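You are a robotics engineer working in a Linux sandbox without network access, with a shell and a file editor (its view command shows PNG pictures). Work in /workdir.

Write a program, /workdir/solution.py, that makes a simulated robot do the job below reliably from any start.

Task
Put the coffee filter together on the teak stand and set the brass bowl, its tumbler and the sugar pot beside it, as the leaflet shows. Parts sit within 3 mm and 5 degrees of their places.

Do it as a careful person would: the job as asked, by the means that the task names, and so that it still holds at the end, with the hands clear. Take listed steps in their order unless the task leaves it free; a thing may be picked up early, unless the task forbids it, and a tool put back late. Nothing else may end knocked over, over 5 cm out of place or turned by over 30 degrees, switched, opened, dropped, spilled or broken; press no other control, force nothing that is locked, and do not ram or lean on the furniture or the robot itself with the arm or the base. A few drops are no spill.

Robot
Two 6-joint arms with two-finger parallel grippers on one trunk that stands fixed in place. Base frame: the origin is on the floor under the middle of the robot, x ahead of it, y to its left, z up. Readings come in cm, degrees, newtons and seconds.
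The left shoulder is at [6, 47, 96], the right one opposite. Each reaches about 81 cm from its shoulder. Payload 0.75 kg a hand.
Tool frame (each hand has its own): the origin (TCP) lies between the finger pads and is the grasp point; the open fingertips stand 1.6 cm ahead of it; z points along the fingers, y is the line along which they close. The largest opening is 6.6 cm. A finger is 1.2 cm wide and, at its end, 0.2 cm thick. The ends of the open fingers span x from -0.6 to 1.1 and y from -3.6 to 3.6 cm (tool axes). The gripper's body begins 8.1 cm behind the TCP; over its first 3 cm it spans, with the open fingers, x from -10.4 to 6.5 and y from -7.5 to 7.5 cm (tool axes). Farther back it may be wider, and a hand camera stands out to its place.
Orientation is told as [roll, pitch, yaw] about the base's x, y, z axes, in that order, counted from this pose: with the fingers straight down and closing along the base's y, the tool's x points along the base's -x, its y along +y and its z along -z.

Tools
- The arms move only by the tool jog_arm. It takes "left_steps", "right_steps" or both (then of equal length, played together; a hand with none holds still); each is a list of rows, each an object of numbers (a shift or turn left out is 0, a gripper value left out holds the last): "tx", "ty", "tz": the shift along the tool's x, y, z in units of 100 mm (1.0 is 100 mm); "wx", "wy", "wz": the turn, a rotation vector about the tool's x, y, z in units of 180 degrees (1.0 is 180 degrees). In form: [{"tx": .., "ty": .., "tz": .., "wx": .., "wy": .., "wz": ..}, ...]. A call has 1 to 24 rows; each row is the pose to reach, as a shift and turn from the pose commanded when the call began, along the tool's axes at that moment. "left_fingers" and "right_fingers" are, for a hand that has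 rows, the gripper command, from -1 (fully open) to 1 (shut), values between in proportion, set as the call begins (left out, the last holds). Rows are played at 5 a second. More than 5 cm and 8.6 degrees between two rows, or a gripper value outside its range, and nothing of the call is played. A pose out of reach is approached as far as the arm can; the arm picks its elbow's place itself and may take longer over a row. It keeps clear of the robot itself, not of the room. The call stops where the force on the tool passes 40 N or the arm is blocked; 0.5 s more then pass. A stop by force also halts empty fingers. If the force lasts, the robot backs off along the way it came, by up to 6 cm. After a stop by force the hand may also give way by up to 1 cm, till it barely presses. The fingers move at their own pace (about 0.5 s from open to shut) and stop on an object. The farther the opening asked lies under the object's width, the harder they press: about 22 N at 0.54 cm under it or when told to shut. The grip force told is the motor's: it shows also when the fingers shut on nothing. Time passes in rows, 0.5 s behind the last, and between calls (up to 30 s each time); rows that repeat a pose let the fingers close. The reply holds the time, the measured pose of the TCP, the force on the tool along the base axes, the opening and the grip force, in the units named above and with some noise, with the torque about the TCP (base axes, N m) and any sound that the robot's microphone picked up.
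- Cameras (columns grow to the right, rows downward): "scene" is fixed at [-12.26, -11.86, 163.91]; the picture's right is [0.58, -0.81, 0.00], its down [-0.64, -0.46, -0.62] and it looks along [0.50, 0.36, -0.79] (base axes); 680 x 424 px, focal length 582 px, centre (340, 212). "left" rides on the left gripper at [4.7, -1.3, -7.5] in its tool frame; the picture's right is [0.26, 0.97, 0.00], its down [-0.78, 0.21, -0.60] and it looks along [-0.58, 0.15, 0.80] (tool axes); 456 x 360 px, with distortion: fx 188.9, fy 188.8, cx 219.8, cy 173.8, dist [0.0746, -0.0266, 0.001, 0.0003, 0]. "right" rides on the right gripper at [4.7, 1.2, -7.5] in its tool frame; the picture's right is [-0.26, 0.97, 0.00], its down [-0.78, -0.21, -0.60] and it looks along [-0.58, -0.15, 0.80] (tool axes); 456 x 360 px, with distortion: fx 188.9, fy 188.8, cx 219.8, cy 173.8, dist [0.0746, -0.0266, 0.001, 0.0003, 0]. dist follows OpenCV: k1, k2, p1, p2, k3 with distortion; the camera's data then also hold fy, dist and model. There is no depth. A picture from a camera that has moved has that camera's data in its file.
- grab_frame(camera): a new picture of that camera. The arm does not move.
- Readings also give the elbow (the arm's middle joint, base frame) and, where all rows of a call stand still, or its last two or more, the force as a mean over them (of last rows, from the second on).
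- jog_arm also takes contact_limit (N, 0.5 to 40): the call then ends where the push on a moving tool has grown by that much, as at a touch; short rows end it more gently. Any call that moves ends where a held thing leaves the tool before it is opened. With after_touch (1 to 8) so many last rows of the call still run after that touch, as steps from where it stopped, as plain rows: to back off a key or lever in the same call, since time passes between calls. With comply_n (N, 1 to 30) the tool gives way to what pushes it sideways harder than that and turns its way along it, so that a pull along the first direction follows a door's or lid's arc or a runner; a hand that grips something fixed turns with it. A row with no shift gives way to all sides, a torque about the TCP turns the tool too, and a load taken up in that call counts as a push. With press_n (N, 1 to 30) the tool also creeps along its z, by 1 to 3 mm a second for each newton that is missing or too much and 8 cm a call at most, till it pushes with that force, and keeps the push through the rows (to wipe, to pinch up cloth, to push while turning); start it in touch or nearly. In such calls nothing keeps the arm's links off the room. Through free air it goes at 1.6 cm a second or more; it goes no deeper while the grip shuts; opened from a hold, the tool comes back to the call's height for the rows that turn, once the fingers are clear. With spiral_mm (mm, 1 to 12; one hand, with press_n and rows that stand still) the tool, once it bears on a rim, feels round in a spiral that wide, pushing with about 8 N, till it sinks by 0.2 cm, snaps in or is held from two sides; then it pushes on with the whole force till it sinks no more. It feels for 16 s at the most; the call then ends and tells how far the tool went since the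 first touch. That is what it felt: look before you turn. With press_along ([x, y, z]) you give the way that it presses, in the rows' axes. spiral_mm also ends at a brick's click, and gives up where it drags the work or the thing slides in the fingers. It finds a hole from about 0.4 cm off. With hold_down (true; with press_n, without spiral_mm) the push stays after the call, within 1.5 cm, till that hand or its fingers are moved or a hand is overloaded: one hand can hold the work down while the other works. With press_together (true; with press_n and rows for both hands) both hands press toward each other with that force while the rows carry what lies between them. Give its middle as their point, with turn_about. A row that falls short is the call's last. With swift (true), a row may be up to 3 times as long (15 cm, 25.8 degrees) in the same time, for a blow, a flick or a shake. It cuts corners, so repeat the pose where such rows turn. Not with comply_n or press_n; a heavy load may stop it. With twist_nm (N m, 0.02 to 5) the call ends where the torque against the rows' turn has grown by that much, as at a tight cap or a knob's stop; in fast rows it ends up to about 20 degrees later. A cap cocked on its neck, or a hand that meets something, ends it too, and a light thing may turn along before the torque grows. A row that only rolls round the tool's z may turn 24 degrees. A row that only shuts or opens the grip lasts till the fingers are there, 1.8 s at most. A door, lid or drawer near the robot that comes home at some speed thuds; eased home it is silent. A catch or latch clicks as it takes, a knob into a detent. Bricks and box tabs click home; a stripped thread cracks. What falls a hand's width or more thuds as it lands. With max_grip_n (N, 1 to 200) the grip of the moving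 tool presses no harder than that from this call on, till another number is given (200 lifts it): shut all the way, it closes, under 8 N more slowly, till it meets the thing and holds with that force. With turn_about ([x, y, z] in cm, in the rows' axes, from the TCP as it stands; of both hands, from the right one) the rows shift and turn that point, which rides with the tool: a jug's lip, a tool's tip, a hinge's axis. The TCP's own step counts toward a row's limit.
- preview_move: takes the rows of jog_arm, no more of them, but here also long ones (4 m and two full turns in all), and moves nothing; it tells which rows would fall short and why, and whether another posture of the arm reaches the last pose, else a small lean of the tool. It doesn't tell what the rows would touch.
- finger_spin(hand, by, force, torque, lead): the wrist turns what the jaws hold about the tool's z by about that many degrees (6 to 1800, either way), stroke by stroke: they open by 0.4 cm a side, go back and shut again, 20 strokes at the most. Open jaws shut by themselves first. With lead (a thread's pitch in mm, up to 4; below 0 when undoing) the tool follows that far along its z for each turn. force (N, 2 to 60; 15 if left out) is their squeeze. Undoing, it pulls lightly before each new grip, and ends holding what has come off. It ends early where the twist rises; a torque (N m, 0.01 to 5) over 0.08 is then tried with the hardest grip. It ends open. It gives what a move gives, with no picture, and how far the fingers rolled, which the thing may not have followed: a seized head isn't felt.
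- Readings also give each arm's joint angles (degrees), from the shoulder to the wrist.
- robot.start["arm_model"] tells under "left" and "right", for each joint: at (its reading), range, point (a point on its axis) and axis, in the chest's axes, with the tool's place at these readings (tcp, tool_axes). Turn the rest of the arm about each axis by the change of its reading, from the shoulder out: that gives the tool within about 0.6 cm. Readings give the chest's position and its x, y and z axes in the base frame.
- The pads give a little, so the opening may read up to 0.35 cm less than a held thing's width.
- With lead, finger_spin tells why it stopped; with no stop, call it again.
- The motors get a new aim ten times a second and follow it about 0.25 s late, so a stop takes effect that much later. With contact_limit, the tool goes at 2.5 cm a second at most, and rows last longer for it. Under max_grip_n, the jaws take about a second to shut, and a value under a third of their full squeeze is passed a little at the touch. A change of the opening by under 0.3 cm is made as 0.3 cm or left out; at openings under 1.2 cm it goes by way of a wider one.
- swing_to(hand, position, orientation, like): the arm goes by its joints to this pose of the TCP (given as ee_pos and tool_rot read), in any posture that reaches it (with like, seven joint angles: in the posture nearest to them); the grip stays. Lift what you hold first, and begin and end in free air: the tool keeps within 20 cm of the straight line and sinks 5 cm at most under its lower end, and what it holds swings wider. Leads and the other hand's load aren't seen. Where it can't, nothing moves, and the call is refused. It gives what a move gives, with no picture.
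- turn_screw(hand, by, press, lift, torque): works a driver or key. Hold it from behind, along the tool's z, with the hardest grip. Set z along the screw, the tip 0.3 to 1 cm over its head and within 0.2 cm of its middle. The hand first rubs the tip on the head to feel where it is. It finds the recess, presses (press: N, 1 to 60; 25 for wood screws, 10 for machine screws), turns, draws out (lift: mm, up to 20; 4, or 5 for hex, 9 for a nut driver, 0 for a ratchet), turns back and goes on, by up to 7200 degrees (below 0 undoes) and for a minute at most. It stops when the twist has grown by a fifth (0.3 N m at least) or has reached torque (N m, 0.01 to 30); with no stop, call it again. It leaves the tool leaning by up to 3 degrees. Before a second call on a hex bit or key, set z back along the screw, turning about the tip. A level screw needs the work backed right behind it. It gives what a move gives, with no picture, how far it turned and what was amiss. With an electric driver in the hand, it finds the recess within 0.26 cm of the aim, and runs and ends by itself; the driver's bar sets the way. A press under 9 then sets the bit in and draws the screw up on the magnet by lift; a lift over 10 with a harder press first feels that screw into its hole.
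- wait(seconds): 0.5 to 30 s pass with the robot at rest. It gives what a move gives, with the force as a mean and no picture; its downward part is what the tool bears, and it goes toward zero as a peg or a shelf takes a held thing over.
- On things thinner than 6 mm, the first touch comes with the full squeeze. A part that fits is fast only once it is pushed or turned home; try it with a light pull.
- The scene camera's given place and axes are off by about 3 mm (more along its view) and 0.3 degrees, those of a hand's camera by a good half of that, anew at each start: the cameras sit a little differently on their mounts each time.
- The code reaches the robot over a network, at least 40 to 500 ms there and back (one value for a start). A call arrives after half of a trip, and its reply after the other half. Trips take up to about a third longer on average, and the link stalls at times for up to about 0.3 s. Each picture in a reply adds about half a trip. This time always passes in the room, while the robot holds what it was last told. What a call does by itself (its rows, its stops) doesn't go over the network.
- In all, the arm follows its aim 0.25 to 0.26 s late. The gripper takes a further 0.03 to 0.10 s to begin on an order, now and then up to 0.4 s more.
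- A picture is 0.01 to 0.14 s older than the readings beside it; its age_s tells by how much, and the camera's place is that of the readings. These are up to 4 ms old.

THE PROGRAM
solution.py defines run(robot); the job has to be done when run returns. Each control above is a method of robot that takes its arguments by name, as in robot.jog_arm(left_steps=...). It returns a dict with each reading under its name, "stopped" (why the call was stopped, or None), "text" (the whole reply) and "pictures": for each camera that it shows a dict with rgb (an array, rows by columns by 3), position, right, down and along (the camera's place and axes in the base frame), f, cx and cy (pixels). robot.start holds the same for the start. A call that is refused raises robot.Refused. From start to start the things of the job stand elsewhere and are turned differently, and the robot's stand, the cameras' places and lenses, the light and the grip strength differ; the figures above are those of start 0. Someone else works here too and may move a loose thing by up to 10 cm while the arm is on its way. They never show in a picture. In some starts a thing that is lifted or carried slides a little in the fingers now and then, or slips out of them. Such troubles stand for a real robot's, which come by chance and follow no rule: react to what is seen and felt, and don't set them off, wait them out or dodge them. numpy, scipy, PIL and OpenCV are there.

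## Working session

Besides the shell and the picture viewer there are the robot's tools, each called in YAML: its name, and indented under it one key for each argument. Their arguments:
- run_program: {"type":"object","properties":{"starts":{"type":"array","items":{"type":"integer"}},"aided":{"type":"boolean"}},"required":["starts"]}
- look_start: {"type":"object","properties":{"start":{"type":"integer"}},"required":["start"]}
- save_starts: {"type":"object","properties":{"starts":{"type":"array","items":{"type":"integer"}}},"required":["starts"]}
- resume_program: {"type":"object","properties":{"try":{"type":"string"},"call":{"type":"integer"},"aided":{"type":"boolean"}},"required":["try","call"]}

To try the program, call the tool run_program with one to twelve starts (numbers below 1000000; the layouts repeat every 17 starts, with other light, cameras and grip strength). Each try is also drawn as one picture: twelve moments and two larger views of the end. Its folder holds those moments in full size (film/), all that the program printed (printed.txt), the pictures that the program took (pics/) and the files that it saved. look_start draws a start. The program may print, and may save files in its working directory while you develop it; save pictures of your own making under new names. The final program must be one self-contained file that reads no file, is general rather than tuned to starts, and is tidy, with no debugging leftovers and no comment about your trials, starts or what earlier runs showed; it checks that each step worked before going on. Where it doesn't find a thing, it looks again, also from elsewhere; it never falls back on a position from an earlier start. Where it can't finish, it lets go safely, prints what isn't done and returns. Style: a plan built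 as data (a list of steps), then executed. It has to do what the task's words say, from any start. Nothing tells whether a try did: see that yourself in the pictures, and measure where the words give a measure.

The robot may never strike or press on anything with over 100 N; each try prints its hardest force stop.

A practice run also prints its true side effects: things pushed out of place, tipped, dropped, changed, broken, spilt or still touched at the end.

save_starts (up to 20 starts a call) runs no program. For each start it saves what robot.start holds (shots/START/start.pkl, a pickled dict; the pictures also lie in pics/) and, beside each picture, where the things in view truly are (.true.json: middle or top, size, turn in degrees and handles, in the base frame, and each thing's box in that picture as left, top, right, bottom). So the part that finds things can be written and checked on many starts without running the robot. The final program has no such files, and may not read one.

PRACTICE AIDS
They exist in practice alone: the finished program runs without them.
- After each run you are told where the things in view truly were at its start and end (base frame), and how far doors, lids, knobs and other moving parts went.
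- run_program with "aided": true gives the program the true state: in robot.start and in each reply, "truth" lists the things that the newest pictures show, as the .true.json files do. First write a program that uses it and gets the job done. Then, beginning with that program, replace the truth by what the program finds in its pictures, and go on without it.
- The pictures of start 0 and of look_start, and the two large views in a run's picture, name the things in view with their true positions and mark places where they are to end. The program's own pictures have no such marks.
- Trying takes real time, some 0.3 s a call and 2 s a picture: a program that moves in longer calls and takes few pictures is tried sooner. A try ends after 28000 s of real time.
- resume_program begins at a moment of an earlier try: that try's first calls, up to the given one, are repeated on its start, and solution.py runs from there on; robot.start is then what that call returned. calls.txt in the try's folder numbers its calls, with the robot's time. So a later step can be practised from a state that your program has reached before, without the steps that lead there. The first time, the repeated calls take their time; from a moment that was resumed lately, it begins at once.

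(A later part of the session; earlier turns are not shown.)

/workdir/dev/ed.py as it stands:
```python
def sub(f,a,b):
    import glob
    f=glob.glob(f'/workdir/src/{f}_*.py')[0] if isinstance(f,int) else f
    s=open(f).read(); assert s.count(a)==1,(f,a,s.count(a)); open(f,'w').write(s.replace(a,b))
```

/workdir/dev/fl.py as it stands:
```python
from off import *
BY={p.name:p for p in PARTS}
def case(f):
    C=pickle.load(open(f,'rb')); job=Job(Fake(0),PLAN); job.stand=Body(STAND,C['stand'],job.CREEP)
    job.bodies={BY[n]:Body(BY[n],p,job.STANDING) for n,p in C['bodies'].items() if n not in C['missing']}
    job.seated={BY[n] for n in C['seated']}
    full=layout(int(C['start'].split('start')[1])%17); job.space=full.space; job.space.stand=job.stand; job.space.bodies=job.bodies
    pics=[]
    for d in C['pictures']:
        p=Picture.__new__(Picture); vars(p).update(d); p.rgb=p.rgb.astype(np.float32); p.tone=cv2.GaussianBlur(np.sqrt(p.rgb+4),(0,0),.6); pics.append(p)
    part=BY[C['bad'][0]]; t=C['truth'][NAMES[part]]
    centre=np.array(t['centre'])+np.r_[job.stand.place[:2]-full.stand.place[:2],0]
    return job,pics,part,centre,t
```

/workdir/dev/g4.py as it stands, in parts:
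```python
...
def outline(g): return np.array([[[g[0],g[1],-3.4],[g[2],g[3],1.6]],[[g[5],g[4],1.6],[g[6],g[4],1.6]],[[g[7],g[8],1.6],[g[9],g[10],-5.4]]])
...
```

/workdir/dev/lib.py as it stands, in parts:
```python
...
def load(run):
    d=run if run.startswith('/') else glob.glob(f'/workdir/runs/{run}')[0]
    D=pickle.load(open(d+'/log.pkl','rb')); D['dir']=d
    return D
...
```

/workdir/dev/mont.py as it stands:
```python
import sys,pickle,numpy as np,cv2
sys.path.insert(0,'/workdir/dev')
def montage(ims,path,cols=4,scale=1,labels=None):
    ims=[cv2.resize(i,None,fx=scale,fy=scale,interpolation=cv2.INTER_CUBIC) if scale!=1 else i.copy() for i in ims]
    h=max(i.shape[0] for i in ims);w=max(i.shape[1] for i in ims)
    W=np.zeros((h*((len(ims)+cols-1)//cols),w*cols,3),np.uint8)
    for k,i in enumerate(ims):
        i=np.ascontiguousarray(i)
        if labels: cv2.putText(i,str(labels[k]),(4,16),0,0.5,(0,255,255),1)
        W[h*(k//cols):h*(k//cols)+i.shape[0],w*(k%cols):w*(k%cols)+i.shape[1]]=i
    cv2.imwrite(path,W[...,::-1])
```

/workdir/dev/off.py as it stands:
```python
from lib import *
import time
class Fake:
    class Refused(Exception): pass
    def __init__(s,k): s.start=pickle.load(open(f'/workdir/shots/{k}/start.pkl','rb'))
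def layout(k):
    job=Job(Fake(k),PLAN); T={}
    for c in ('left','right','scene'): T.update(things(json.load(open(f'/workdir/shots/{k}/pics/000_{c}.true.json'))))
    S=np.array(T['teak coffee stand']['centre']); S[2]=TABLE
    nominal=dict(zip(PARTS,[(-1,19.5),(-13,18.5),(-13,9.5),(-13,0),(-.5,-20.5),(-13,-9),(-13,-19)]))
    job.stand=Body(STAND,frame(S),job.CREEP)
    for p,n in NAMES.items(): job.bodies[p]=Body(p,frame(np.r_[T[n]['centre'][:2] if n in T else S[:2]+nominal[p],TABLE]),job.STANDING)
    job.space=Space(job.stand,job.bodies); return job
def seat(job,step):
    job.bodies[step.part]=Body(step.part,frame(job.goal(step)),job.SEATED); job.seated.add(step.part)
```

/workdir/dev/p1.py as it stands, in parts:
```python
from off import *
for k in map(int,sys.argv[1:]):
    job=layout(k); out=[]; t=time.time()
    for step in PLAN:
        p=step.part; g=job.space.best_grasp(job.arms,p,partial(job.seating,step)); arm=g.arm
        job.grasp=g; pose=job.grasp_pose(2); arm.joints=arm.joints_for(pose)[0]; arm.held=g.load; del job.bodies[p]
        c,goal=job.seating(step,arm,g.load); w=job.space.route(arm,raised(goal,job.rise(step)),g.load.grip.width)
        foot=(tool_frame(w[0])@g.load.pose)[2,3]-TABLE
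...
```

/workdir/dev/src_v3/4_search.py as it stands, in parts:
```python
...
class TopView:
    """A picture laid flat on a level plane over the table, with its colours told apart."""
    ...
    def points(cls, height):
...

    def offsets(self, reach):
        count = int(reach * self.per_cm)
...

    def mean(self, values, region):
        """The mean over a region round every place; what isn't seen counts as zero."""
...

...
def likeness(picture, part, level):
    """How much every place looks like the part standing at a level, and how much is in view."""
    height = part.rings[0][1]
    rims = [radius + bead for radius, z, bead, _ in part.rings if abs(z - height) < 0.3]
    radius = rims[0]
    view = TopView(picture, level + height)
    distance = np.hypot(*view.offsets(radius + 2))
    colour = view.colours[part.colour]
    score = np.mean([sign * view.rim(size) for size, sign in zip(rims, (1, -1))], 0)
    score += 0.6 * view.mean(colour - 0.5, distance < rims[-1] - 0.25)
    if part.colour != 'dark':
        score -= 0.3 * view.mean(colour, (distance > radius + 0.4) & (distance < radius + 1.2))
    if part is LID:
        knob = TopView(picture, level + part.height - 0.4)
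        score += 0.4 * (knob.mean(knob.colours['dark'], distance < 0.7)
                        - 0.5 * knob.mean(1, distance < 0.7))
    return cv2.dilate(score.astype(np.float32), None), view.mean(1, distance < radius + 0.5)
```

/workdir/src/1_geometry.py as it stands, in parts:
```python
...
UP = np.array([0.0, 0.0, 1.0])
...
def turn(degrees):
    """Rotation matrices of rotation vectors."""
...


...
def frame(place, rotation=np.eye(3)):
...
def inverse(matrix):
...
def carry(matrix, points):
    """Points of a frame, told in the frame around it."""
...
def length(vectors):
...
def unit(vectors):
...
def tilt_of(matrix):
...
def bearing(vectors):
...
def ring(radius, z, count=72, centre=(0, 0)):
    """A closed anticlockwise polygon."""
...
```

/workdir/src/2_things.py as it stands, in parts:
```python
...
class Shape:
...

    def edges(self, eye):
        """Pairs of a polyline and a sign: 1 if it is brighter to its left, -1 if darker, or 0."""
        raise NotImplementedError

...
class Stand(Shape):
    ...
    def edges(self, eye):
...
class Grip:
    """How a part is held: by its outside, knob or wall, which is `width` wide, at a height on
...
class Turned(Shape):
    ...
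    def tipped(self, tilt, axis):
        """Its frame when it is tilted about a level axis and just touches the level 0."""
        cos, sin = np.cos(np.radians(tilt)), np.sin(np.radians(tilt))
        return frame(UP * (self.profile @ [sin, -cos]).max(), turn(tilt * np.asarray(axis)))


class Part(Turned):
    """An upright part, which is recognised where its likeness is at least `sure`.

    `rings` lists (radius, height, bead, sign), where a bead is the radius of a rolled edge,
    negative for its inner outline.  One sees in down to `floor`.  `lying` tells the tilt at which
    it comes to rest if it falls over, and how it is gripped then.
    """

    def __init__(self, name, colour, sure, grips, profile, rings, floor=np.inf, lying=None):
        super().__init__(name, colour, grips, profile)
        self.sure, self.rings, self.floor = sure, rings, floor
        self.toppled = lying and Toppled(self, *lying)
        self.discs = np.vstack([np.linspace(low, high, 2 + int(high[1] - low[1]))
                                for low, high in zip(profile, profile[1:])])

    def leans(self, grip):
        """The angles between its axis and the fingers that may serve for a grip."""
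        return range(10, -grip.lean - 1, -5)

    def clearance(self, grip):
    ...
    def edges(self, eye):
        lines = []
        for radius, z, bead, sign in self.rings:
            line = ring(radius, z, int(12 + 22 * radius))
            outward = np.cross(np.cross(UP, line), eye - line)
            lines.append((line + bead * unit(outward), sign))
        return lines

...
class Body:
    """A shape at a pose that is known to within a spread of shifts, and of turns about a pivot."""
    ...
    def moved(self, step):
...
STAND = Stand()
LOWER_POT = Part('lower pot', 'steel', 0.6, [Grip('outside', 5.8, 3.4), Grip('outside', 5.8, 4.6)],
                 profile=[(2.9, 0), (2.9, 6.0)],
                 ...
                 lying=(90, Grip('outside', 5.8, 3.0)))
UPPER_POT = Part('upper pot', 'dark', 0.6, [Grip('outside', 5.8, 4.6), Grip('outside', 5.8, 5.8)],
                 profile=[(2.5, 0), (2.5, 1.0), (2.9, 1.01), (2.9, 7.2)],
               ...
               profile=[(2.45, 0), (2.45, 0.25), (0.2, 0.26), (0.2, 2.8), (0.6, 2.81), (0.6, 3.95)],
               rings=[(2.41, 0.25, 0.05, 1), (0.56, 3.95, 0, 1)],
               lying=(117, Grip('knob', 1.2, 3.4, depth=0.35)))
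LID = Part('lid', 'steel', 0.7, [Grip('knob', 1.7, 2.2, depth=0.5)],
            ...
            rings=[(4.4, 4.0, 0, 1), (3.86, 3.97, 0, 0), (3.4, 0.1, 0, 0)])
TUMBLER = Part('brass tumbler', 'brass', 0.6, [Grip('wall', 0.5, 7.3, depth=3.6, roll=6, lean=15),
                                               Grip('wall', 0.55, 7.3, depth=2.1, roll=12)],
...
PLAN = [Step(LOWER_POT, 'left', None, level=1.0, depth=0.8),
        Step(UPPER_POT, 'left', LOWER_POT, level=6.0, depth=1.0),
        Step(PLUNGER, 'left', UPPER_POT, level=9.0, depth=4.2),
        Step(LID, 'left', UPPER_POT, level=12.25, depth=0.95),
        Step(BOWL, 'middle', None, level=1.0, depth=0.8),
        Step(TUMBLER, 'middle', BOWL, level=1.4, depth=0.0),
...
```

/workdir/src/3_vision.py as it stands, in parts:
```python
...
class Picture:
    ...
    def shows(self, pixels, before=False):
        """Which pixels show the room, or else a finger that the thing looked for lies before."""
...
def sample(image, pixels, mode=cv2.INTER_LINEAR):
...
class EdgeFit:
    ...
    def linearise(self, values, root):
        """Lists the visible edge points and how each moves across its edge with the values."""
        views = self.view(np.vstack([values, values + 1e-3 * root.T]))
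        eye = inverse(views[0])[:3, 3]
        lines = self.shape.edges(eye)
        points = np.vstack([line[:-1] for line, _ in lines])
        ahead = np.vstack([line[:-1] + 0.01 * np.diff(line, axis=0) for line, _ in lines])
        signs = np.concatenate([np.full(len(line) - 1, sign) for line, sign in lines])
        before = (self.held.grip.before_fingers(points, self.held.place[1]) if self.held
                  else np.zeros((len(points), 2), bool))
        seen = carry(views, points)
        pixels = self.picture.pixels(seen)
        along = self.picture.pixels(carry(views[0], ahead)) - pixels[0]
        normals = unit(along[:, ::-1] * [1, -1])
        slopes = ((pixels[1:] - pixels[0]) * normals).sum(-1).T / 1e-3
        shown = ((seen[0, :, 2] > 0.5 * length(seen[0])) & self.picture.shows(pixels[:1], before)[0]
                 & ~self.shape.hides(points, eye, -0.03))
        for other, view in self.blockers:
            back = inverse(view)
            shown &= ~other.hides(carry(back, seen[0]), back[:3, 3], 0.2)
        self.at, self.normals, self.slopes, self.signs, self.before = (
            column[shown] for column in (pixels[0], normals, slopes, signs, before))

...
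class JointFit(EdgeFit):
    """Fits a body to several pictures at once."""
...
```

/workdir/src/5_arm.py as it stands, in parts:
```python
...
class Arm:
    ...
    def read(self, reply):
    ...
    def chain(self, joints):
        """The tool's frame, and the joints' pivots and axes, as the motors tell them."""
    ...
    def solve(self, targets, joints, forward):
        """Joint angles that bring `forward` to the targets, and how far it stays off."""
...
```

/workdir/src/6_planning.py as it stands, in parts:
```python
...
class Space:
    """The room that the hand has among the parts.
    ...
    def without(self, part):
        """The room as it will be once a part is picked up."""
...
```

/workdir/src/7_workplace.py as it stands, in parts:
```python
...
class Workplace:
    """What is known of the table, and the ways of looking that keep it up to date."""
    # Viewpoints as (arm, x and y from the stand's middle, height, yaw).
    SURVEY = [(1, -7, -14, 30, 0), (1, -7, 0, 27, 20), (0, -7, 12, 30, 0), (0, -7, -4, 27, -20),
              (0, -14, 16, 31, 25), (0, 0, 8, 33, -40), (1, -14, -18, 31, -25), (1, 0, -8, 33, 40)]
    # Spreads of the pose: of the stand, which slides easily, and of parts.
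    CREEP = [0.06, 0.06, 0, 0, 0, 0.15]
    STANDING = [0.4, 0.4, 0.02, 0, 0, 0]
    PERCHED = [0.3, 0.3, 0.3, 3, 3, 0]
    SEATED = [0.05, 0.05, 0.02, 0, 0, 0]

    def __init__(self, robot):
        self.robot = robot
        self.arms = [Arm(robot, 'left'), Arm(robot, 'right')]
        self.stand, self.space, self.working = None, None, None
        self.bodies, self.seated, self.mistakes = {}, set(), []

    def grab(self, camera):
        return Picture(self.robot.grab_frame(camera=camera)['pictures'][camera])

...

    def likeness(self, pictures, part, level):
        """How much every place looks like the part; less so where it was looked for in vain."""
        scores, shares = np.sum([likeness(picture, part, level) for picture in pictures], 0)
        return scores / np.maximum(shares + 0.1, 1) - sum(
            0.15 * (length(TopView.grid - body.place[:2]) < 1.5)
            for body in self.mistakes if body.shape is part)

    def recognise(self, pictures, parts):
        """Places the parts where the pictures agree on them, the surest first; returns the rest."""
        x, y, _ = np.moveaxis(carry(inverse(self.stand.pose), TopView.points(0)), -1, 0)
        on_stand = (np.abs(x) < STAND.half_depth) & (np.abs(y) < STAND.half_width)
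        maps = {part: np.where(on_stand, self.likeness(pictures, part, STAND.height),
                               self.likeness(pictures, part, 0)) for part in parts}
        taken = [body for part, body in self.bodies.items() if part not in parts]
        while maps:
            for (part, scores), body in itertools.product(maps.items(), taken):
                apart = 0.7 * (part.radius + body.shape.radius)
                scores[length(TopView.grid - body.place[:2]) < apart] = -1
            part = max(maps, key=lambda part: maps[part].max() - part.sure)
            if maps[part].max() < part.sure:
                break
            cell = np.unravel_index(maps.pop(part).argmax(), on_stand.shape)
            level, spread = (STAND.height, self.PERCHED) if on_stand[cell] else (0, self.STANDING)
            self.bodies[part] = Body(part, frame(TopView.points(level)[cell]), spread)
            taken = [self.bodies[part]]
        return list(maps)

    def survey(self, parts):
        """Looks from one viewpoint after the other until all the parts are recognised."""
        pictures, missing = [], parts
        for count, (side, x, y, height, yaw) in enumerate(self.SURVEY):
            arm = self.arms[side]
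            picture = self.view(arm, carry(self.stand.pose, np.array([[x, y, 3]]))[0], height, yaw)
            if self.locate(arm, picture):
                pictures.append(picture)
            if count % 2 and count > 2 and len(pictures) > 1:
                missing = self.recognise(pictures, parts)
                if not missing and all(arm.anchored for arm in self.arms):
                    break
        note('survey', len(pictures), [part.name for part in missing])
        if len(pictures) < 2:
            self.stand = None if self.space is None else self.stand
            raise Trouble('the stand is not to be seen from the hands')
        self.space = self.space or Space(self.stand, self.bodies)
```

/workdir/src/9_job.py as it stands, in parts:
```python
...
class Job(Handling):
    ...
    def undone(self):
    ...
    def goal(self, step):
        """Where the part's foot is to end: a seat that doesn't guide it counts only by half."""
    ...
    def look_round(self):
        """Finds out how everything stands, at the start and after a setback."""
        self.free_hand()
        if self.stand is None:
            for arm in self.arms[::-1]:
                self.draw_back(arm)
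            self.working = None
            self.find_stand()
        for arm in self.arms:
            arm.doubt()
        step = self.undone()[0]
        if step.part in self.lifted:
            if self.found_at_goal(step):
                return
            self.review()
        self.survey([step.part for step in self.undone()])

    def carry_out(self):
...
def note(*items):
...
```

View /workdir/pics/rp.png

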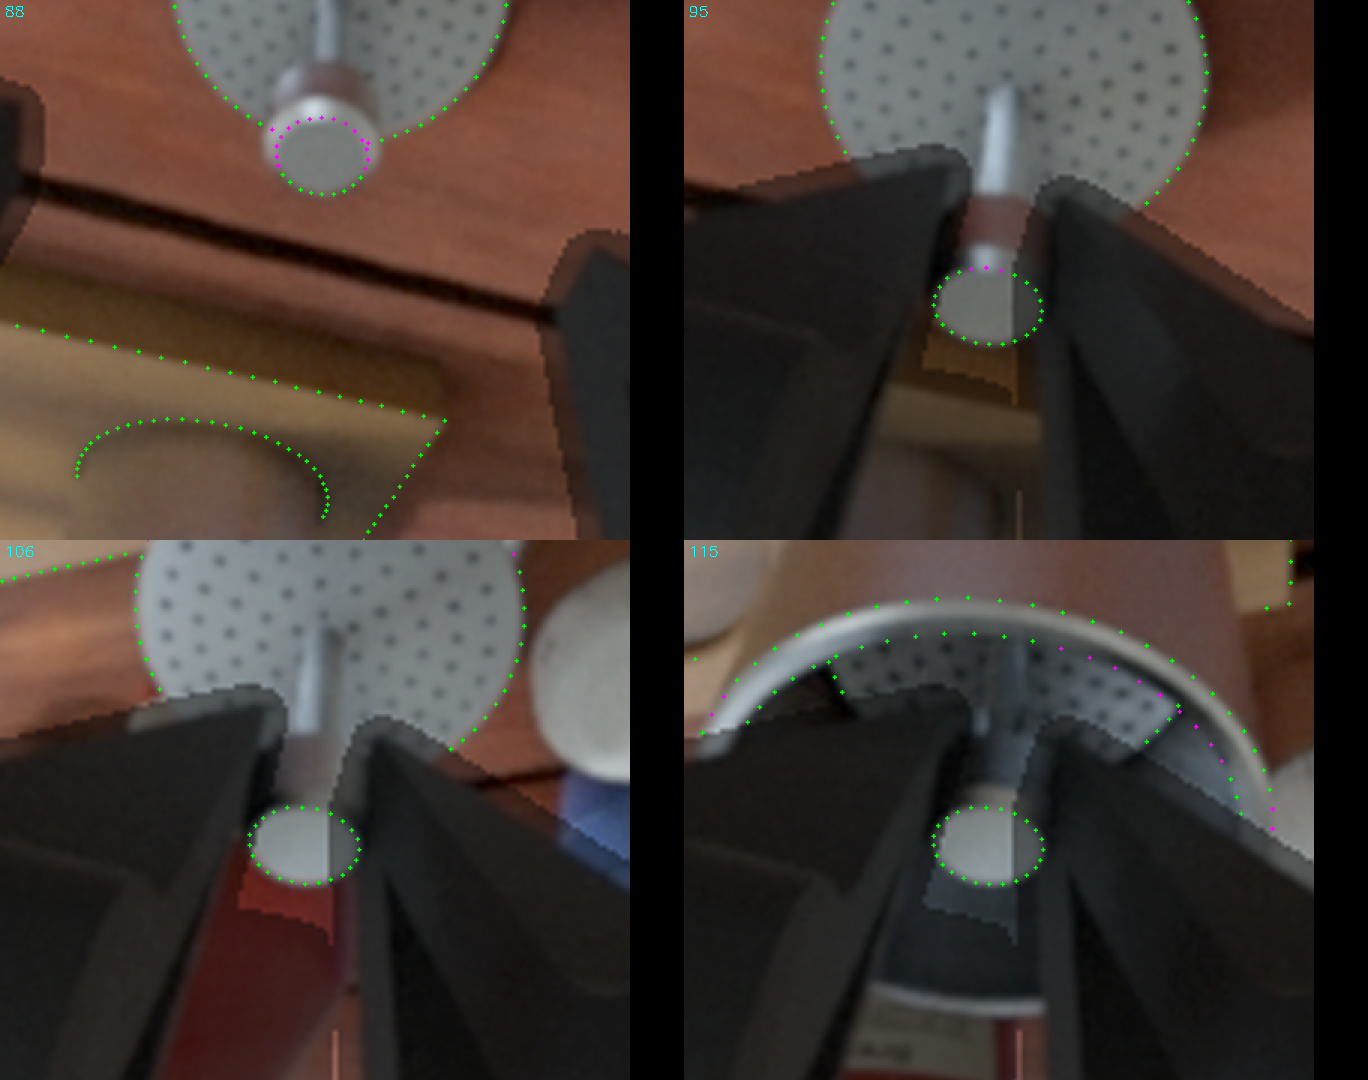

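```bash
cd /workdir/dev; export OMP_NUM_THREADS=1 OPENBLAS_NUM_THREADS=1; cat >> ed.py <<'E'
def between(f,a,b,new):
    import glob
    f=glob.glob(f'/workdir/src/{f}_*.py')[0]; s=open(f).read(); assert s.count(a)==1,(a,s.count(a)); i=s.index(a); j=s.index(b,i) if b else len(s); open(f,'w').write(s[:i]+new+s[j:])
E
python - <<'E'
from ed import *
f='/workdir/src/2_things.py'; s=open(f).read(); s=s.replace('def edges(self, eye):','def edges(self, eye, held):'); open(f,'w').write(s)
sub(3,'lines = self.shape.edges(eye)','lines = self.shape.edges(eye, bool(self.held))')
sub(2,'''    negative for its inner outline.  One sees in down to `floor`.  `lying` tells the tilt at which
    it comes to rest if it falls over, and how it is gripped then.
    """

    def __init__(self, name, colour, sure, grips, profile, rings, floor=np.inf, lying=None):
        super().__init__(name, colour, grips, profile)
        self.sure, self.rings, self.floor = sure, rings, floor
''','''    negative for its inner outline; `held_rings` show instead where it mirrors the fingers.  One
    sees in down to `floor`.  `lying` tells the tilt at which it comes to rest if it falls over,
    and how it is gripped then.
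    """

    def __init__(self, name, colour, sure, grips, profile, rings, held_rings=None, floor=np.inf,
                 lying=None):
        super().__init__(name, colour, grips, profile)
        self.sure, self.floor = sure, floor
        self.rings, self.held_rings = rings, held_rings or rings
''')
sub(2,"for radius, z, bead, sign in self.rings:","for radius, z, bead, sign in self.held_rings if held else self.rings:")
sub(2,"               rings=[(2.41, 0.25, 0.05, 1), (0.56, 3.95, 0, 1)],\n","               rings=[(2.41, 0.25, 0.05, 1), (0.5, 3.75, 0.17, 0)],\n               held_rings=[(2.41, 0.25, 0.05, 1), (0.56, 3.95, 0, 1)],\n")
sub(2,"0.6, [Grip('outside', 5.8, 3.4), Grip('outside', 5.8, 4.6)],","0.6,\n                 [Grip('outside', 5.8, 3.4, lean=25), Grip('outside', 5.8, 4.6)],")
sub(2,"0.6, [Grip('outside', 5.8, 4.6), Grip('outside', 5.8, 5.8)],","0.6,\n                 [Grip('outside', 5.8, 4.6, lean=25), Grip('outside', 5.8, 5.8)],")
sub(2,"depth=3.6, roll=6","depth=3.1, roll=6")
E
python p1.py 0 1 2 3 4 5 6 7 8 > /tmp/a.txt & python p1.py 9 10 11 12 13 14 15 16 > /tmp/b.txt; wait; cat /tmp/a.txt /tmp/b.txt
```

```text
 0  2.9l -25  40 r0 h 3.0| 0.6l -15  40 r0 h10.0| 0.5l -15   0 r0 h16.2| 0.5l -15 -30 r0 h16.2| 2.3l -20 -90 r0 h 3.0| 0.4l -10   0 r0 h 8.0| 1.4l -15   0 r0 h 3.0 10s
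 1  2.9l -25  40 r0 h 3.0| 1.4l -25  40 r0 h10.0| 0.5l -15  10 r0 h16.2| 0.4l -15 -10 r0 h16.2| 2.3l -25 -80 r0 h 3.0| 0.4l -10   0 r0 h 8.0| 1.4l -15   0 r0 h 3.0 10s
 2  2.8l -25 140 r0 h 3.0| 1.3l -25  40 r0 h10.0| 0.5l -15   0 r0 h16.2| 0.4l -15   0 r0 h16.2| 2.2l -20 -90 r0 h 3.0| 0.4l -10   0 r0 h 8.0| 1.4l -15   0 r0 h 3.0 10s
 3  2.7l -25  40 r0 h 3.0| 1.3l -25  40 r0 h10.0| 0.5l -15   0 r0 h16.2| 0.4l -15 -20 r0 h16.2| 2.1l -20 -80 r0 h 3.0| 0.4l -10   0 r0 h 8.0| 1.4l -15   0 r0 h 3.0 10s
 4  1.6l -25  40 r0 h 3.0| 3.1l -35  50 r1 h10.0| 0.5l -15   0 r0 h16.2| 0.4l -15   0 r0 h16.2| 1.7r -10 -10 r0 h 3.0| 0.4r -10   0 r0 h 8.0| 1.5r -15   0 r0 h 3.0 10s
 5  1.8l -25  40 r0 h 3.0| 1.4l -25  40 r0 h10.0| 0.5l -15   0 r0 h16.2| 0.4l -15   0 r0 h16.2| 2.1l -20 -80 r0 h 3.0| 0.4l -10   0 r0 h 8.0| 1.4l -15   0 r0 h 3.0 10s
 6  1.4l -25  40 r0 h 3.0| 1.0l -20  40 r0 h10.0| 0.5l -15   0 r0 h16.2| 0.4l -15   0 r0 h16.2| 1.8r -10 -20 r0 h 3.0| 0.4r -10   0 r0 h 8.0| 1.5r -15   0 r0 h 3.0 11s
 7  3.7l -30  50 r1 h 3.0| 0.7l -20  40 r0 h10.0| 0.5l -15   0 r0 h16.2| 0.4l -15   0 r0 h16.2| 1.7r -10 -20 r0 h 3.0| 0.4r -10   0 r0 h 8.0| 1.5r -15   0 r0 h 3.0 11s
 8  2.9l -25  40 r0 h 3.0| 1.3l -25  40 r0 h10.0| 0.5l -15   0 r0 h16.2| 0.4l -15   0 r0 h16.2| 2.5l -15-110 r0 h 3.0| 0.3l -10   0 r0 h 8.0| 1.5l -20 -20 r0 h 3.0 11s
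 9  1.3l -25  40 r0 h 3.0| 2.7l -25  40 r0 h10.0| 0.5l -15   0 r0 h16.2| 0.4l -15   0 r0 h16.2| 2.6l -30 -90 r0 h 4.5| 0.3l -10   0 r0 h 8.0| 1.8l -20 -60 r0 h 3.0 11s
10  2.9l -25  40 r0 h 3.0| 0.7l -20  40 r0 h10.0| 0.5l -15   0 r0 h16.2| 0.4l -15 -20 r0 h16.2| 2.1l -20 -80 r0 h 3.0| 0.4l -10   0 r0 h 8.0| 1.4l -15   0 r0 h 3.0 10s
11  3.1l -30  50 r1 h 3.0| 1.3l -25  40 r0 h10.0| 0.5l -15   0 r0 h16.2| 0.4l -15 -10 r0 h16.2| 2.6r -20   0 r0 h 3.0| 2.3l -20   0 r1 h 8.0| 1.5r -20   0 r0 h 3.0 12s
12  2.3l -25  40 r0 h 3.0| 0.6l -15  40 r0 h10.0| 0.5l -15   0 r0 h16.2| 0.4l -15   0 r0 h16.2| 2.1l -20 -80 r0 h 3.0| 0.4l -10   0 r0 h 8.0| 1.5l -15 -10 r0 h 3.0 10s
13  3.6l -30  50 r1 h 3.0| 0.7l -20  40 r0 h10.0| 0.5l -15   0 r0 h16.2| 0.4l -15   0 r0 h16.2| 2.3l -15-100 r0 h 3.0| 0.4l -10   0 r0 h 8.0| 1.5l -15 -30 r0 h 3.0 10s
14  1.8l -25  40 r0 h 3.0| 1.5l -25  40 r0 h10.0| 0.5l -15   0 r0 h16.2| 0.4l -15   0 r0 h16.2| 1.7r -10 -10 r0 h 3.0| 0.4r -10   0 r0 h 8.0| 1.5r -15   0 r0 h 3.0 11s
15  2.9l -25  40 r0 h 3.0| 1.8l -25  40 r0 h10.0| 0.5l -15   0 r0 h16.2| 0.4l -15   0 r0 h16.2| 1.7r -10   0 r0 h 3.0| 0.4r -10   0 r0 h 8.0| 1.5r -15   0 r0 h 3.0 11s
16  3.4l -30  50 r1 h 3.0| 0.7l -20  40 r0 h10.0| 0.5l -15  10 r0 h16.2| 0.4l -15   0 r0 h16.2| 2.4r -30 -30 r0 h 3.0| 2.4l -20 -10 r1 h 8.0| 1.5r -20   0 r0 h 3.0 12s
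```

```bash
cd /workdir/dev; export OMP_NUM_THREADS=1 OPENBLAS_NUM_THREADS=1; python - <<'E'
from fl import *
for f in sorted(glob.glob('fallen/*')):
    C=pickle.load(open(f,'rb')); print(f[7:-4],len(C['pictures']),C['bad'],C['missing'],[ (C['truth'][NAMES[BY[b]]]['tilt'], np.round(np.array(C['truth'][NAMES[BY[b]]]['centre'])-layout(int(C['start'].split('start')[1])%17).stand.place,1).tolist()) for b in C['bad']], len(C['seated']))
E
```

```text
015_start11_216 8 ['sugar pot'] ['sugar pot'] [(90, [-9.7, -14.4, 2.6])] 6
015_start11_241 8 ['sugar pot'] ['sugar pot'] [(90, [-9.7, -14.4, 2.6])] 6
015_start11_266 8 ['sugar pot'] ['sugar pot'] [(90, [-9.7, -14.4, 2.6])] 6
015_start11_291 8 ['sugar pot'] ['sugar pot'] [(90, [-9.7, -14.4, 2.6])] 6
015_start11_316 8 ['sugar pot'] ['sugar pot'] [(90, [-9.7, -14.4, 2.6])] 6
016_start111_106 8 ['upper pot'] ['upper pot'] [(90, [-10.0, 20.0, 2.9])] 1
016_start111_137 8 ['upper pot'] ['upper pot'] [(90, [-10.0, 20.0, 2.9])] 1
016_start111_168 8 ['upper pot'] ['upper pot'] [(90, [-10.0, 20.0, 2.9])] 1
016_start111_199 8 ['upper pot'] ['upper pot'] [(90, [-10.0, 20.0, 2.9])] 1
016_start111_230 8 ['upper pot'] ['upper pot'] [(90, [-10.0, 20.0, 2.9])] 1
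020_start11_112 8 ['lower pot'] ['lower pot'] [(87, [2.0, 22.5, 3.0])] 0
020_start11_50 8 ['lower pot'] ['lower pot'] [(87, [2.0, 22.5, 3.0])] 0
020_start11_81 8 ['lower pot'] ['lower pot'] [(87, [2.0, 22.5, 3.0])] 0
020_start1_117 8 ['lower pot'] ['lower pot'] [(89, [-1.3, 27.3, 3.2])] 0
020_start1_51 8 ['lower pot'] ['lower pot'] [(89, [-1.3, 27.3, 3.2])] 0
020_start1_84 8 ['lower pot'] ['lower pot'] [(89, [-1.3, 27.3, 3.2])] 0
020_start2_189 8 ['brass tumbler'] ['brass tumbler'] [(81, [-10.5, -14.3, 2.6])] 1
020_start2_49 8 ['lower pot'] ['lower pot'] [(90, [-2.2, 22.0, 2.9])] 0
020_start4_136 8 ['plunger'] ['plunger'] [(117, [-15.4, 8.1, 1.4])] 2
020_start4_168 8 ['plunger'] ['plunger'] [(117, [-15.4, 8.1, 1.4])] 2
020_start4_200 8 ['plunger'] ['plunger'] [(117, [-15.4, 8.1, 1.4])] 2
020_start6_182 8 ['brass tumbler'] ['brass tumbler'] [(35, [1.0, -0.5, 5.5])] 1
020_start6_49 8 ['lower pot'] ['lower pot'] [(90, [-7.5, 22.5, 2.9])] 0
020_start8_80 8 ['upper pot'] ['upper pot'] [(91, [-17.7, 13.8, 2.9])] 1
020_start9_111 8 ['lower pot'] ['lower pot'] [(90, [-8.2, 18.5, 2.9])] 0
020_start9_81 8 ['lower pot'] ['lower pot'] [(90, [-8.2, 18.5, 2.9])] 0
```

```bash
cd /workdir/dev; export OMP_NUM_THREADS=1 OPENBLAS_NUM_THREADS=1; python - <<'E'
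from ed import *
sub(2,'''        return frame(UP * (self.profile @ [sin, -cos]).max(), turn(tilt * np.asarray(axis)))
''','''        return frame(UP * (self.profile @ [sin, -cos]).max(), turn(tilt * np.asarray(axis)))

    def resting(self, place, tilt, heading, spread):
        """It as a body that rests with its middle over a place, tilted towards a heading."""
        pose = self.tipped(tilt, turn(heading * UP)[:, 1])
        middle = carry(pose, self.middle[None])[0]
        return Body(self, frame(place - middle * [1, 1, 0]) @ pose, spread, place + middle * UP)
''')
sub(4,'''    return cv2.dilate(score.astype(np.float32), None), view.mean(1, distance < radius + 0.5)
''','''    return cv2.dilate(score.astype(np.float32), None), view.mean(1, distance < radius + 0.5)


def patchiness(picture, shape):
    """How much every place is the middle of a patch of a shape's colour, and how much is in view."""
    view = TopView(picture, 0.8 * shape.radius)
    distance, colour = np.hypot(*view.offsets(6)), view.colours[shape.colour]
    around = view.mean(colour, (distance > 4.5) & (distance < 6))
    return view.mean(colour, distance < 2) - 0.6 * around, view.mean(1, distance < 2)


def pooled(maps):
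    """The mean of several pictures' scores, each given with its shares in view."""
    scores, shares = np.sum(maps, 0)
    return scores / np.maximum(shares + 0.1, 1)


def foot_evidence(picture, body):
    """Positive if the foot of a lying pot, and not its mouth, mirrors the reddish table."""
    view, evidence = inverse(picture.pose) @ body.pose, 0
    for z, outward in ((0, -1), (body.shape.height, 1)):
        facing = outward * unit(inverse(view)[:3, 3] - z * UP)[2]
        pixels = picture.pixels(carry(view, ring(body.shape.radius / 2, z, 8)))[None]
        if facing > 0.15 and picture.shows(pixels).all():
            red, green, _ = np.median(sample(picture.rgb, pixels)[0], 0)
            evidence -= outward * facing * ((red - green) / (red + 3) - 0.28 * facing)
    return evidence
''')
sub(7,'''              (0, -14, 16, 31, 25), (0, 0, 8, 33, -40), (1, -14, -18, 31, -25), (1, 0, -8, 33, 40)]''',
'''              (0, -14, 16, 31, 25), (0, 0, 8, 33, -40), (1, -14, -18, 31, -25), (1, 0, -8, 33, 40),
              (1, -19, -10, 28, 0), (0, -19, 12, 28, 0)]''')
sub(7,'''    SEATED = [0.05, 0.05, 0.02, 0, 0, 0]
''','''    SEATED = [0.05, 0.05, 0.02, 0, 0, 0]
    LYING = [0.4, 0.4, 0.1, 2, 2, 5]
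''')
between(7,'    def likeness(self, pictures, part, level):','    def recognise','''    def likeness(self, pictures, part, level):
        """How much every place looks like the part; less so where it was looked for in vain."""
        return pooled([likeness(picture, part, level) for picture in pictures]) - sum(
            0.15 * (length(TopView.grid - body.place[:2]) < 1.5)
            for body in self.mistakes if body.shape is part)

    def on_stand(self):
        """Which places of a top view lie on the stand."""
        places = carry(inverse(self.stand.pose), TopView.points(0))
        return (np.abs(places) < STAND.corner).all(-1)

''')
sub(7,'''        x, y, _ = np.moveaxis(carry(inverse(self.stand.pose), TopView.points(0)), -1, 0)
        on_stand = (np.abs(x) < STAND.half_depth) & (np.abs(y) < STAND.half_width)
''','''        on_stand = self.on_stand()
''')
sub(7,'''        self.space = self.space or Space(self.stand, self.bodies)
''','''        self.space = self.space or Space(self.stand, self.bodies)
        return pictures, missing

    def patches(self, pictures, part):
        """Places in the working area that have a part's colour, the likeliest first."""
        scores = pooled([patchiness(picture, part.toppled or part) for picture in pictures])
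        x, y, _ = np.moveaxis(carry(inverse(self.stand.pose), TopView.points(0)), -1, 0)
        scores[(x < -24) | (x > 9) | (np.abs(y) > 28)] = 0
        for body in self.space.without(part).bodies.values():
            scores[length(TopView.grid - body.place[:2]) < body.shape.radius + 1] = 0
        while scores.max() > 0.1:
            cell = np.unravel_index(scores.argmax(), scores.shape)
            yield TopView.points(STAND.height * self.on_stand()[cell])[cell]
            scores[length(TopView.grid - TopView.grid[cell]) < 3.5] = 0

    def try_out(self, pictures, part, body):
        """Fits a guess at how a part rests, and tells how well that serves."""
        others = [other for other in self.space.without(part).bodies.values()
                  if length(other.place - body.place) < 15]
        fit = JointFit(pictures, body, others)
        body.pose = body.moved(fit.solve(np.zeros(6), np.diag(body.spread) ** 2, [(1, 0.3)])[0])
        score = fit.match - 0.05 * sum(length(other.place - body.place) < 1.5
                                       for other in self.mistakes if other.shape is body.shape)
        if body.shape is part.toppled and body.shape.tilt == 90:
            score += 0.05 * np.tanh(10 * sum(foot_evidence(picture, body) for picture in pictures))
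        return score

    def find_fallen(self, pictures, part, hints):
        """Looks for a part that may lean or lie, at the hinted places and where its colour is."""
        best = (0.45, None)
        for place in itertools.islice(itertools.chain(hints, self.patches(pictures, part)), 18):
            guesses = [part.resting(place, tilt, heading, [1, 1, 0.5, 8, 8, 0])
                       for tilt, step in ((0, 360), (25, 60)) for heading in range(0, 360, step)]
            if part.toppled:
                guesses += [part.toppled.resting(place, part.toppled.tilt, heading,
                                                 [1, 1, 0.15, 1, 1, 10]) for heading in range(0, 360, 30)]
            scored = [(self.try_out(pictures, part, body), body) for body in guesses]
            note('  fallen?', place, ' | '.join(f'{s:.2f} t{tilt_of(b.pose):.0f} h{bearing(b.pose[:3, 2]):.0f}' for s, b in sorted(scored, key=cost_of)[:-5:-1]))
            best = max(best, *scored, key=cost_of)
            if best[0] > 0.58:
                break
        body = best[1]
        if body:
            body.spread = self.PERCHED if body.shape is part else self.LYING
            self.bodies[part] = body
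''')
sub(9,'''        self.survey([step.part for step in self.undone()])
''','''        pictures, missing = self.survey([step.part for step in self.undone()])
        if step.part in missing:
            self.find_fallen(pictures, step.part, [self.goal(step)])
        elif step.part in self.lifted:
            self.find_fallen(pictures, step.part, [self.bodies[step.part].place])
''')
E
cat > q3.py <<'E'
from fl import *
import lib
fs={}
for f in sorted(glob.glob('fallen/*')): fs.setdefault((f.rsplit('_',1)[0],pickle.load(open(f,'rb'))['bad'][0]),f)
fs=list(fs.values()) if len(sys.argv)<3 else [f for f in glob.glob('fallen/*') if sys.argv[2] in f]
for f in fs[int(sys.argv[1])::2]:
    job,pics,part,centre,t=case(f); t0=time.time(); print(f,part.name,centre,t['tilt'])
    step=[s for s in PLAN if s.part is part][0]
    job.find_fallen(pics,part,[job.goal(step)] if step.seat is None or step.seat in job.bodies else [])
    b=job.bodies.get(part)
    if b: print('  =>',type(b.shape).__name__,'err',carry(b.pose,b.shape.middle[None])[0]-centre,'tilt %.0f head %.0f'%(tilt_of(b.pose),bearing(b.pose[:3,2])),'%.0fs'%(time.time()-t0)); pickle.dump((b.pose,b.shape is part,b.pivot),open('/tmp/fallen_'+f[7:],'wb'))
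E
python q3.py 0 > /tmp/a.txt 2>&1 & python q3.py 1 > /tmp/b.txt 2>&1; wait; cat /tmp/a.txt /tmp/b.txt
```

```text
fallen/015_start11_216.pkl sugar pot [ 47.23 -12.63  78.6 ] 90
  fallen? [56.86 -7.83 77.  ] 0.33 t92 h-90 | 0.33 t91 h25 | 0.33 t91 h-60 | 0.32 t91 h-10
  fallen? [ 47. -13.  76.] 0.64 t91 h178 | 0.63 t91 h178 | 0.62 t91 h178 | 0.59 t89 h-1
  => Toppled err [-0.14  0.1   0.04] tilt 91 head 178 7s
fallen/020_start11_112.pkl lower pot [58.87 24.39 79.  ] 87
  fallen? [56.94 11.49 77.  ] 0.47 t94 h89 | 0.44 t90 h89 | 0.38 t93 h88 | 0.37 t86 h-91
  fallen? [61.   25.67 76.  ] 0.71 t86 h71 | 0.71 t86 h70 | 0.71 t86 h71 | 0.71 t86 h70
  => Toppled err [ 0.24 -0.16  0.05] tilt 86 head 71 8s
fallen/020_start2_189.pkl brass tumbler [40.37  3.12 78.6 ] 81
  fallen? [50.88 17.4  77.4 ] 0.36 t79 h5 | 0.36 t79 h21 | 0.35 t54 h10 | 0.34 t78 h-80
  fallen? [41.67  2.67 76.  ] 0.59 t82 h-49 | 0.34 t82 h-31 | 0.33 t79 h108 | 0.33 t82 h-101
  => Toppled err [0.07 0.06 0.06] tilt 82 head -49 9s
fallen/020_start4_136.pkl plunger [30.09 10.12 77.4 ] 117
  fallen? [45.67 11.46 85.  ] 0.51 t117 h-10 | 0.44 t120 h-64 | 0.35 t117 h-150 | 0.33 t40 h31
  fallen? [47.   28.67 76.  ] 0.42 t116 h-173 | 0.42 t117 h-173 | 0.42 t117 h-173 | 0.36 t27 h-58
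  fallen? [33.67 28.33 76.  ] 0.32 t34 h101 | 0.30 t116 h-38 | 0.28 t29 h71 | 0.28 t118 h126
  fallen? [24.67 20.67 76.  ] 0.28 t17 h-173 | 0.28 t117 h65 | 0.27 t117 h146 | 0.26 t16 h163
  fallen? [24.67 24.33 76.  ] 0.31 t117 h99 | 0.30 t117 h-160 | 0.29 t117 h93 | 0.27 t118 h54
  fallen? [24.33 17.   76.  ] 0.29 t23 h-22 | 0.29 t7 h28 | 0.28 t117 h-39 | 0.28 t20 h-59
  fallen? [ 24.   -15.33  76.  ] 0.35 t117 h60 | 0.34 t5 h-50 | 0.33 t116 h-20 | 0.33 t26 h-26
  fallen? [24.67 28.   76.  ] 0.31 t22 h54 | 0.30 t17 h-1 | 0.30 t118 h63 | 0.29 t116 h-106
  fallen? [37.33 28.33 76.  ] 0.28 t120 h13 | 0.28 t114 h-174 | 0.26 t115 h-173 | 0.23 t118 h-88
  fallen? [ 24.33 -25.67  76.  ] 0.41 t117 h-152 | 0.35 t116 h174 | 0.33 t18 h-4 | 0.33 t15 h-27
  fallen? [ 54.33 -15.67  76.  ] 0.40 t117 h-179 | 0.39 t47 h-166 | 0.39 t26 h-60 | 0.38 t116 h171
  fallen? [43.33 28.67 76.  ] 0.40 t118 h-172 | 0.29 t119 h173 | 0.23 t116 h116 | 0.21 t116 h-171
  fallen? [ 24.33 -22.    76.  ] 0.39 t21 h-93 | 0.39 t117 h-129 | 0.38 t117 h120 | 0.37 t117 h157
  fallen? [ 24.   -11.67  76.  ] 0.30 t117 h73 | 0.29 t117 h-25 | 0.29 t118 h-122 | 0.29 t117 h59
  fallen? [24.33 12.33 76.  ] 0.32 t116 h0 | 0.30 t116 h21 | 0.30 t117 h-133 | 0.30 t117 h-77
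  fallen? [ 22.   -18.33  76.  ] 0.41 t118 h173 | 0.39 t31 h105 | 0.39 t117 h-162 | 0.38 t117 h25
  fallen? [29.33 10.67 76.  ] 0.58 t118 h-72 | 0.57 t116 h-69 | 0.56 t116 h-69 | 0.55 t116 h-70
  => Toppled err [0.13 0.02 0.24] tilt 118 head -72 30s
fallen/020_start6_49.pkl lower pot [38.08 25.7  78.9 ] 90
  fallen? [45.55 12.8  77.  ] 0.43 t93 h90 | 0.39 t86 h-0 | 0.34 t92 h40 | 0.32 t92 h75
  fallen? [24.33 19.   76.  ] 0.48 t95 h-1 | 0.47 t85 h179 | 0.38 t90 h93 | 0.36 t90 h-87
  fallen? [46.33 29.67 76.  ] 0.38 t90 h-89 | 0.36 t90 h-90 | 0.36 t90 h-90 | 0.32 t88 h-2
  fallen? [ 24.33 -14.    76.  ] 0.38 t90 h91 | 0.37 t90 h-89 | 0.34 t90 h-71 | 0.31 t90 h-150
  fallen? [24.67 22.67 76.  ] 0.42 t91 h-90 | 0.38 t90 h-17 | 0.33 t89 h90 | 0.32 t32 h119
  fallen? [39.67 25.67 76.  ] 0.59 t90 h147 | 0.58 t90 h147 | 0.58 t90 h147 | 0.58 t90 h-33
  => Toppled err [-0.07 -0.02 -0.06] tilt 90 head 147 17s
fallen/020_start9_111.pkl lower pot [39.41 32.3  78.9 ] 90
  fallen? [47.76 23.4  77.  ] 0.40 t90 h89 | 0.39 t90 h89 | 0.36 t90 h-91 | 0.31 t88 h-1
  fallen? [39.67 32.33 76.  ] 0.66 t90 h-155 | 0.66 t90 h-154 | 0.66 t90 h-154 | 0.56 t90 h26
  => Toppled err [ 0.3   0.11 -0.02] tilt 90 head -155 8s
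fallen/016_start111_106.pkl upper pot [35.37 32.56 78.9 ] 90
  fallen? [45.44 22.1  82.  ] 0.35 t90 h-91 | 0.32 t89 h-111 | 0.30 t91 h130 | 0.28 t90 h-3
  fallen? [36.   32.67 76.  ] 0.62 t91 h-1 | 0.60 t91 h-2 | 0.46 t90 h178 | 0.36 t87 h87
  => Toppled err [ 0.26  0.1  -0.08] tilt 91 head -1 9s
fallen/020_start1_117.pkl lower pot [49.98 45.89 79.2 ] 89
  fallen? [51.32 28.19 77.  ] 0.46 t90 h90 | 0.44 t90 h89 | 0.37 t90 h-90 | 0.37 t88 h-1
  fallen? [30.    4.33 76.  ] 0.39 t91 h-92 | 0.35 t89 h89 | 0.32 t89 h154 | 0.31 t90 h-26
  fallen? [30.   32.33 76.  ] 0.43 t93 h-0 | 0.42 t87 h180 | 0.29 t90 h129 | 0.28 t90 h-90
  fallen? [28.67 35.67 76.  ] 0.41 t87 h179 | 0.41 t93 h-1 | 0.33 t90 h-90 | 0.29 t89 h151
  fallen? [29.   -8.33 76.  ] 0.44 t88 h179 | 0.41 t92 h-1 | 0.41 t88 h179 | 0.36 t90 h90
  fallen? [29.67 43.33 76.  ] 0.45 t92 h-1 | 0.45 t92 h-0 | 0.44 t93 h-1 | 0.42 t88 h180
  fallen? [29.33 39.33 76.  ] 0.40 t92 h-0 | 0.28 t90 h-53 | 0.28 t90 h-89 | 0.27 t90 h179
  fallen? [52.   45.67 76.  ] 0.68 t88 h95 | 0.68 t88 h95 | 0.67 t88 h95 | 0.59 t92 h-85
  => Toppled err [ 0.12 -0.08 -0.01] tilt 88 head 95 19s
fallen/020_start2_49.pkl lower pot [48.61 39.4  78.9 ] 90
  fallen? [50.82 27.   77.  ] 0.46 t90 h90 | 0.45 t90 h90 | 0.41 t88 h-1 | 0.36 t90 h-90
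  fallen? [29.33  3.33 76.  ] 0.36 t89 h44 | 0.34 t90 h131 | 0.34 t90 h115 | 0.34 t90 h-178
  fallen? [29.33 30.33 76.  ] 0.42 t86 h179 | 0.42 t93 h-1 | 0.39 t86 h179 | 0.38 t93 h-0
  fallen? [49.67 40.67 76.  ] 0.56 t89 h91 | 0.56 t89 h91 | 0.55 t89 h91 | 0.47 t91 h-89
  fallen? [29. 34. 76.] 0.44 t93 h-0 | 0.39 t93 h-0 | 0.38 t87 h180 | 0.37 t87 h180
  fallen? [29.33 37.67 76.  ] 0.41 t92 h1 | 0.39 t87 h-180 | 0.39 t87 h-180 | 0.38 t93 h0
  fallen? [ 28.67 -10.    76.  ] 0.42 t92 h-0 | 0.42 t92 h-0 | 0.41 t88 h180 | 0.41 t88 h180
  fallen? [29.33 41.33 76.  ] 0.44 t93 h-0 | 0.42 t89 h-90 | 0.42 t93 h0 | 0.42 t87 h180
  fallen? [51.33 44.   76.  ] 0.32 t90 h-90 | 0.30 t90 h124 | 0.30 t90 h124 | 0.29 t90 h-131
  fallen? [37.33 44.   76.  ] 0.39 t91 h180 | 0.38 t92 h-90 | 0.37 t90 h180 | 0.37 t89 h-0
  fallen? [29.33 45.   76.  ] 0.44 t94 h-0 | 0.41 t86 h180 | 0.39 t87 h180 | 0.39 t90 h-90
  fallen? [29.67 26.67 76.  ] 0.40 t88 h179 | 0.40 t92 h-0 | 0.39 t92 h-1 | 0.38 t88 h179
  fallen? [42.33 45.33 76.  ] 0.35 t90 h-180 | 0.35 t90 h-180 | 0.35 t90 h-180 | 0.32 t89 h112
  fallen? [59.67  0.33 76.  ] 0.49 t89 h-14 | 0.42 t89 h-37 | 0.41 t89 h-39 | 0.41 t91 h88
  fallen? [48.33 37.33 76.  ] 0.56 t89 h91 | 0.56 t89 h91 | 0.56 t89 h91 | 0.47 t91 h-89
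  fallen? [29.67 -0.33 76.  ] 0.33 t90 h-136 | 0.31 t90 h-48 | 0.30 t90 h-42 | 0.30 t90 h-115
  fallen? [47.67 43.67 76.  ] 0.32 t89 h19 | 0.31 t90 h29 | 0.29 t89 h-73 | 0.29 t88 h-73
  fallen? [30.67  6.67 76.  ] 0.37 t90 h125 | 0.36 t91 h-152 | 0.33 t90 h162 | 0.31 t91 h-125
  => Toppled err [ 0.   -0.19  0.09] tilt 89 head 91 44s
fallen/020_start6_182.pkl brass tumbler [46.67  2.63 81.5 ] 35
  fallen? [45.69  3.1  77.4 ] 0.66 t34 h11 | 0.42 t39 h-171 | 0.41 t36 h178 | 0.41 t36 h177
  => Part err [-0.04  0.07  0.01] tilt 34 head 11 5s
fallen/020_start8_80.pkl upper pot [26.41 27.2  78.9 ] 91
  fallen? [43.41 23.03 82.  ] 0.41 t91 h-86 | 0.34 t91 h-119 | 0.31 t91 h-140 | 0.31 t90 h20
  fallen? [27.   27.33 76.  ] 0.64 t90 h-139 | 0.64 t90 h-139 | 0.64 t90 h-139 | 0.42 t92 h40
  => Toppled err [-0.88 -1.2  -0.03] tilt 90 head -139 7s
```

```bash
cd /workdir/dev; export OMP_NUM_THREADS=1 OPENBLAS_NUM_THREADS=1; cat > q4.py <<'E'
from fl import *
ims=[];labels=[]
for g in sorted(glob.glob('/tmp/fallen_*')):
    job,pics,part,centre,t=case('fallen/'+g[12:])
    pose,up,piv=pickle.load(open(g,'rb'))
    if up or part.toppled.tilt!=90: continue
    b=Body(part.toppled,pose,None); ev=[foot_evidence(p,b) for p in pics]; print(g[12:],part.name,np.round(ev,3),round(sum(ev),3))
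    if 'start6' in g or 'start11_216' in g or 'start2_49' in g:
        for p,e in zip(pics,ev):
            if e==0: continue
            c=carry(inverse(p.pose)@pose,b.shape.middle[None]); u=p.pixels(c)[0]; f=p.pixels(carry(inverse(p.pose)@pose,np.zeros((1,3))))[0]
            im=cv2.getRectSubPix(((p.rgb/255)**.7*255).astype('uint8'),(80,80),tuple(u.tolist())); im=cv2.resize(im,None,fx=3,fy=3,interpolation=cv2.INTER_CUBIC); cv2.circle(im,tuple(((f-u+40)*3).astype(int).tolist()),2,(0,255,0),-1); ims.append(im); labels.append('%s %.3f'%(g[16:-4],e))
montage(ims,'/workdir/pics/crop.png',cols=5,labels=labels)
E
python q4.py
```

```text
015_start11_216.pkl sugar pot [0.   0.01 0.   0.03 0.   0.   0.   0.  ] 0.033
016_start111_106.pkl upper pot [0.   0.02 0.   0.   0.   0.   0.   0.  ] 0.02
020_start11_112.pkl lower pot [0.06 0.   0.04 0.03 0.01 0.   0.   0.  ] 0.135
020_start1_117.pkl lower pot [0.   0.01 0.03 0.07 0.   0.02 0.   0.  ] 0.129
020_start2_49.pkl lower pot [0.05 0.   0.01 0.07 0.   0.   0.   0.  ] 0.133
020_start6_49.pkl lower pot [0 0 0 0 0 0 0 0] 0
020_start8_80.pkl upper pot [0 0 0 0 0 0 0 0] 0
020_start9_111.pkl lower pot [0.   0.18 0.   0.06 0.   0.   0.   0.12] 0.367
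```

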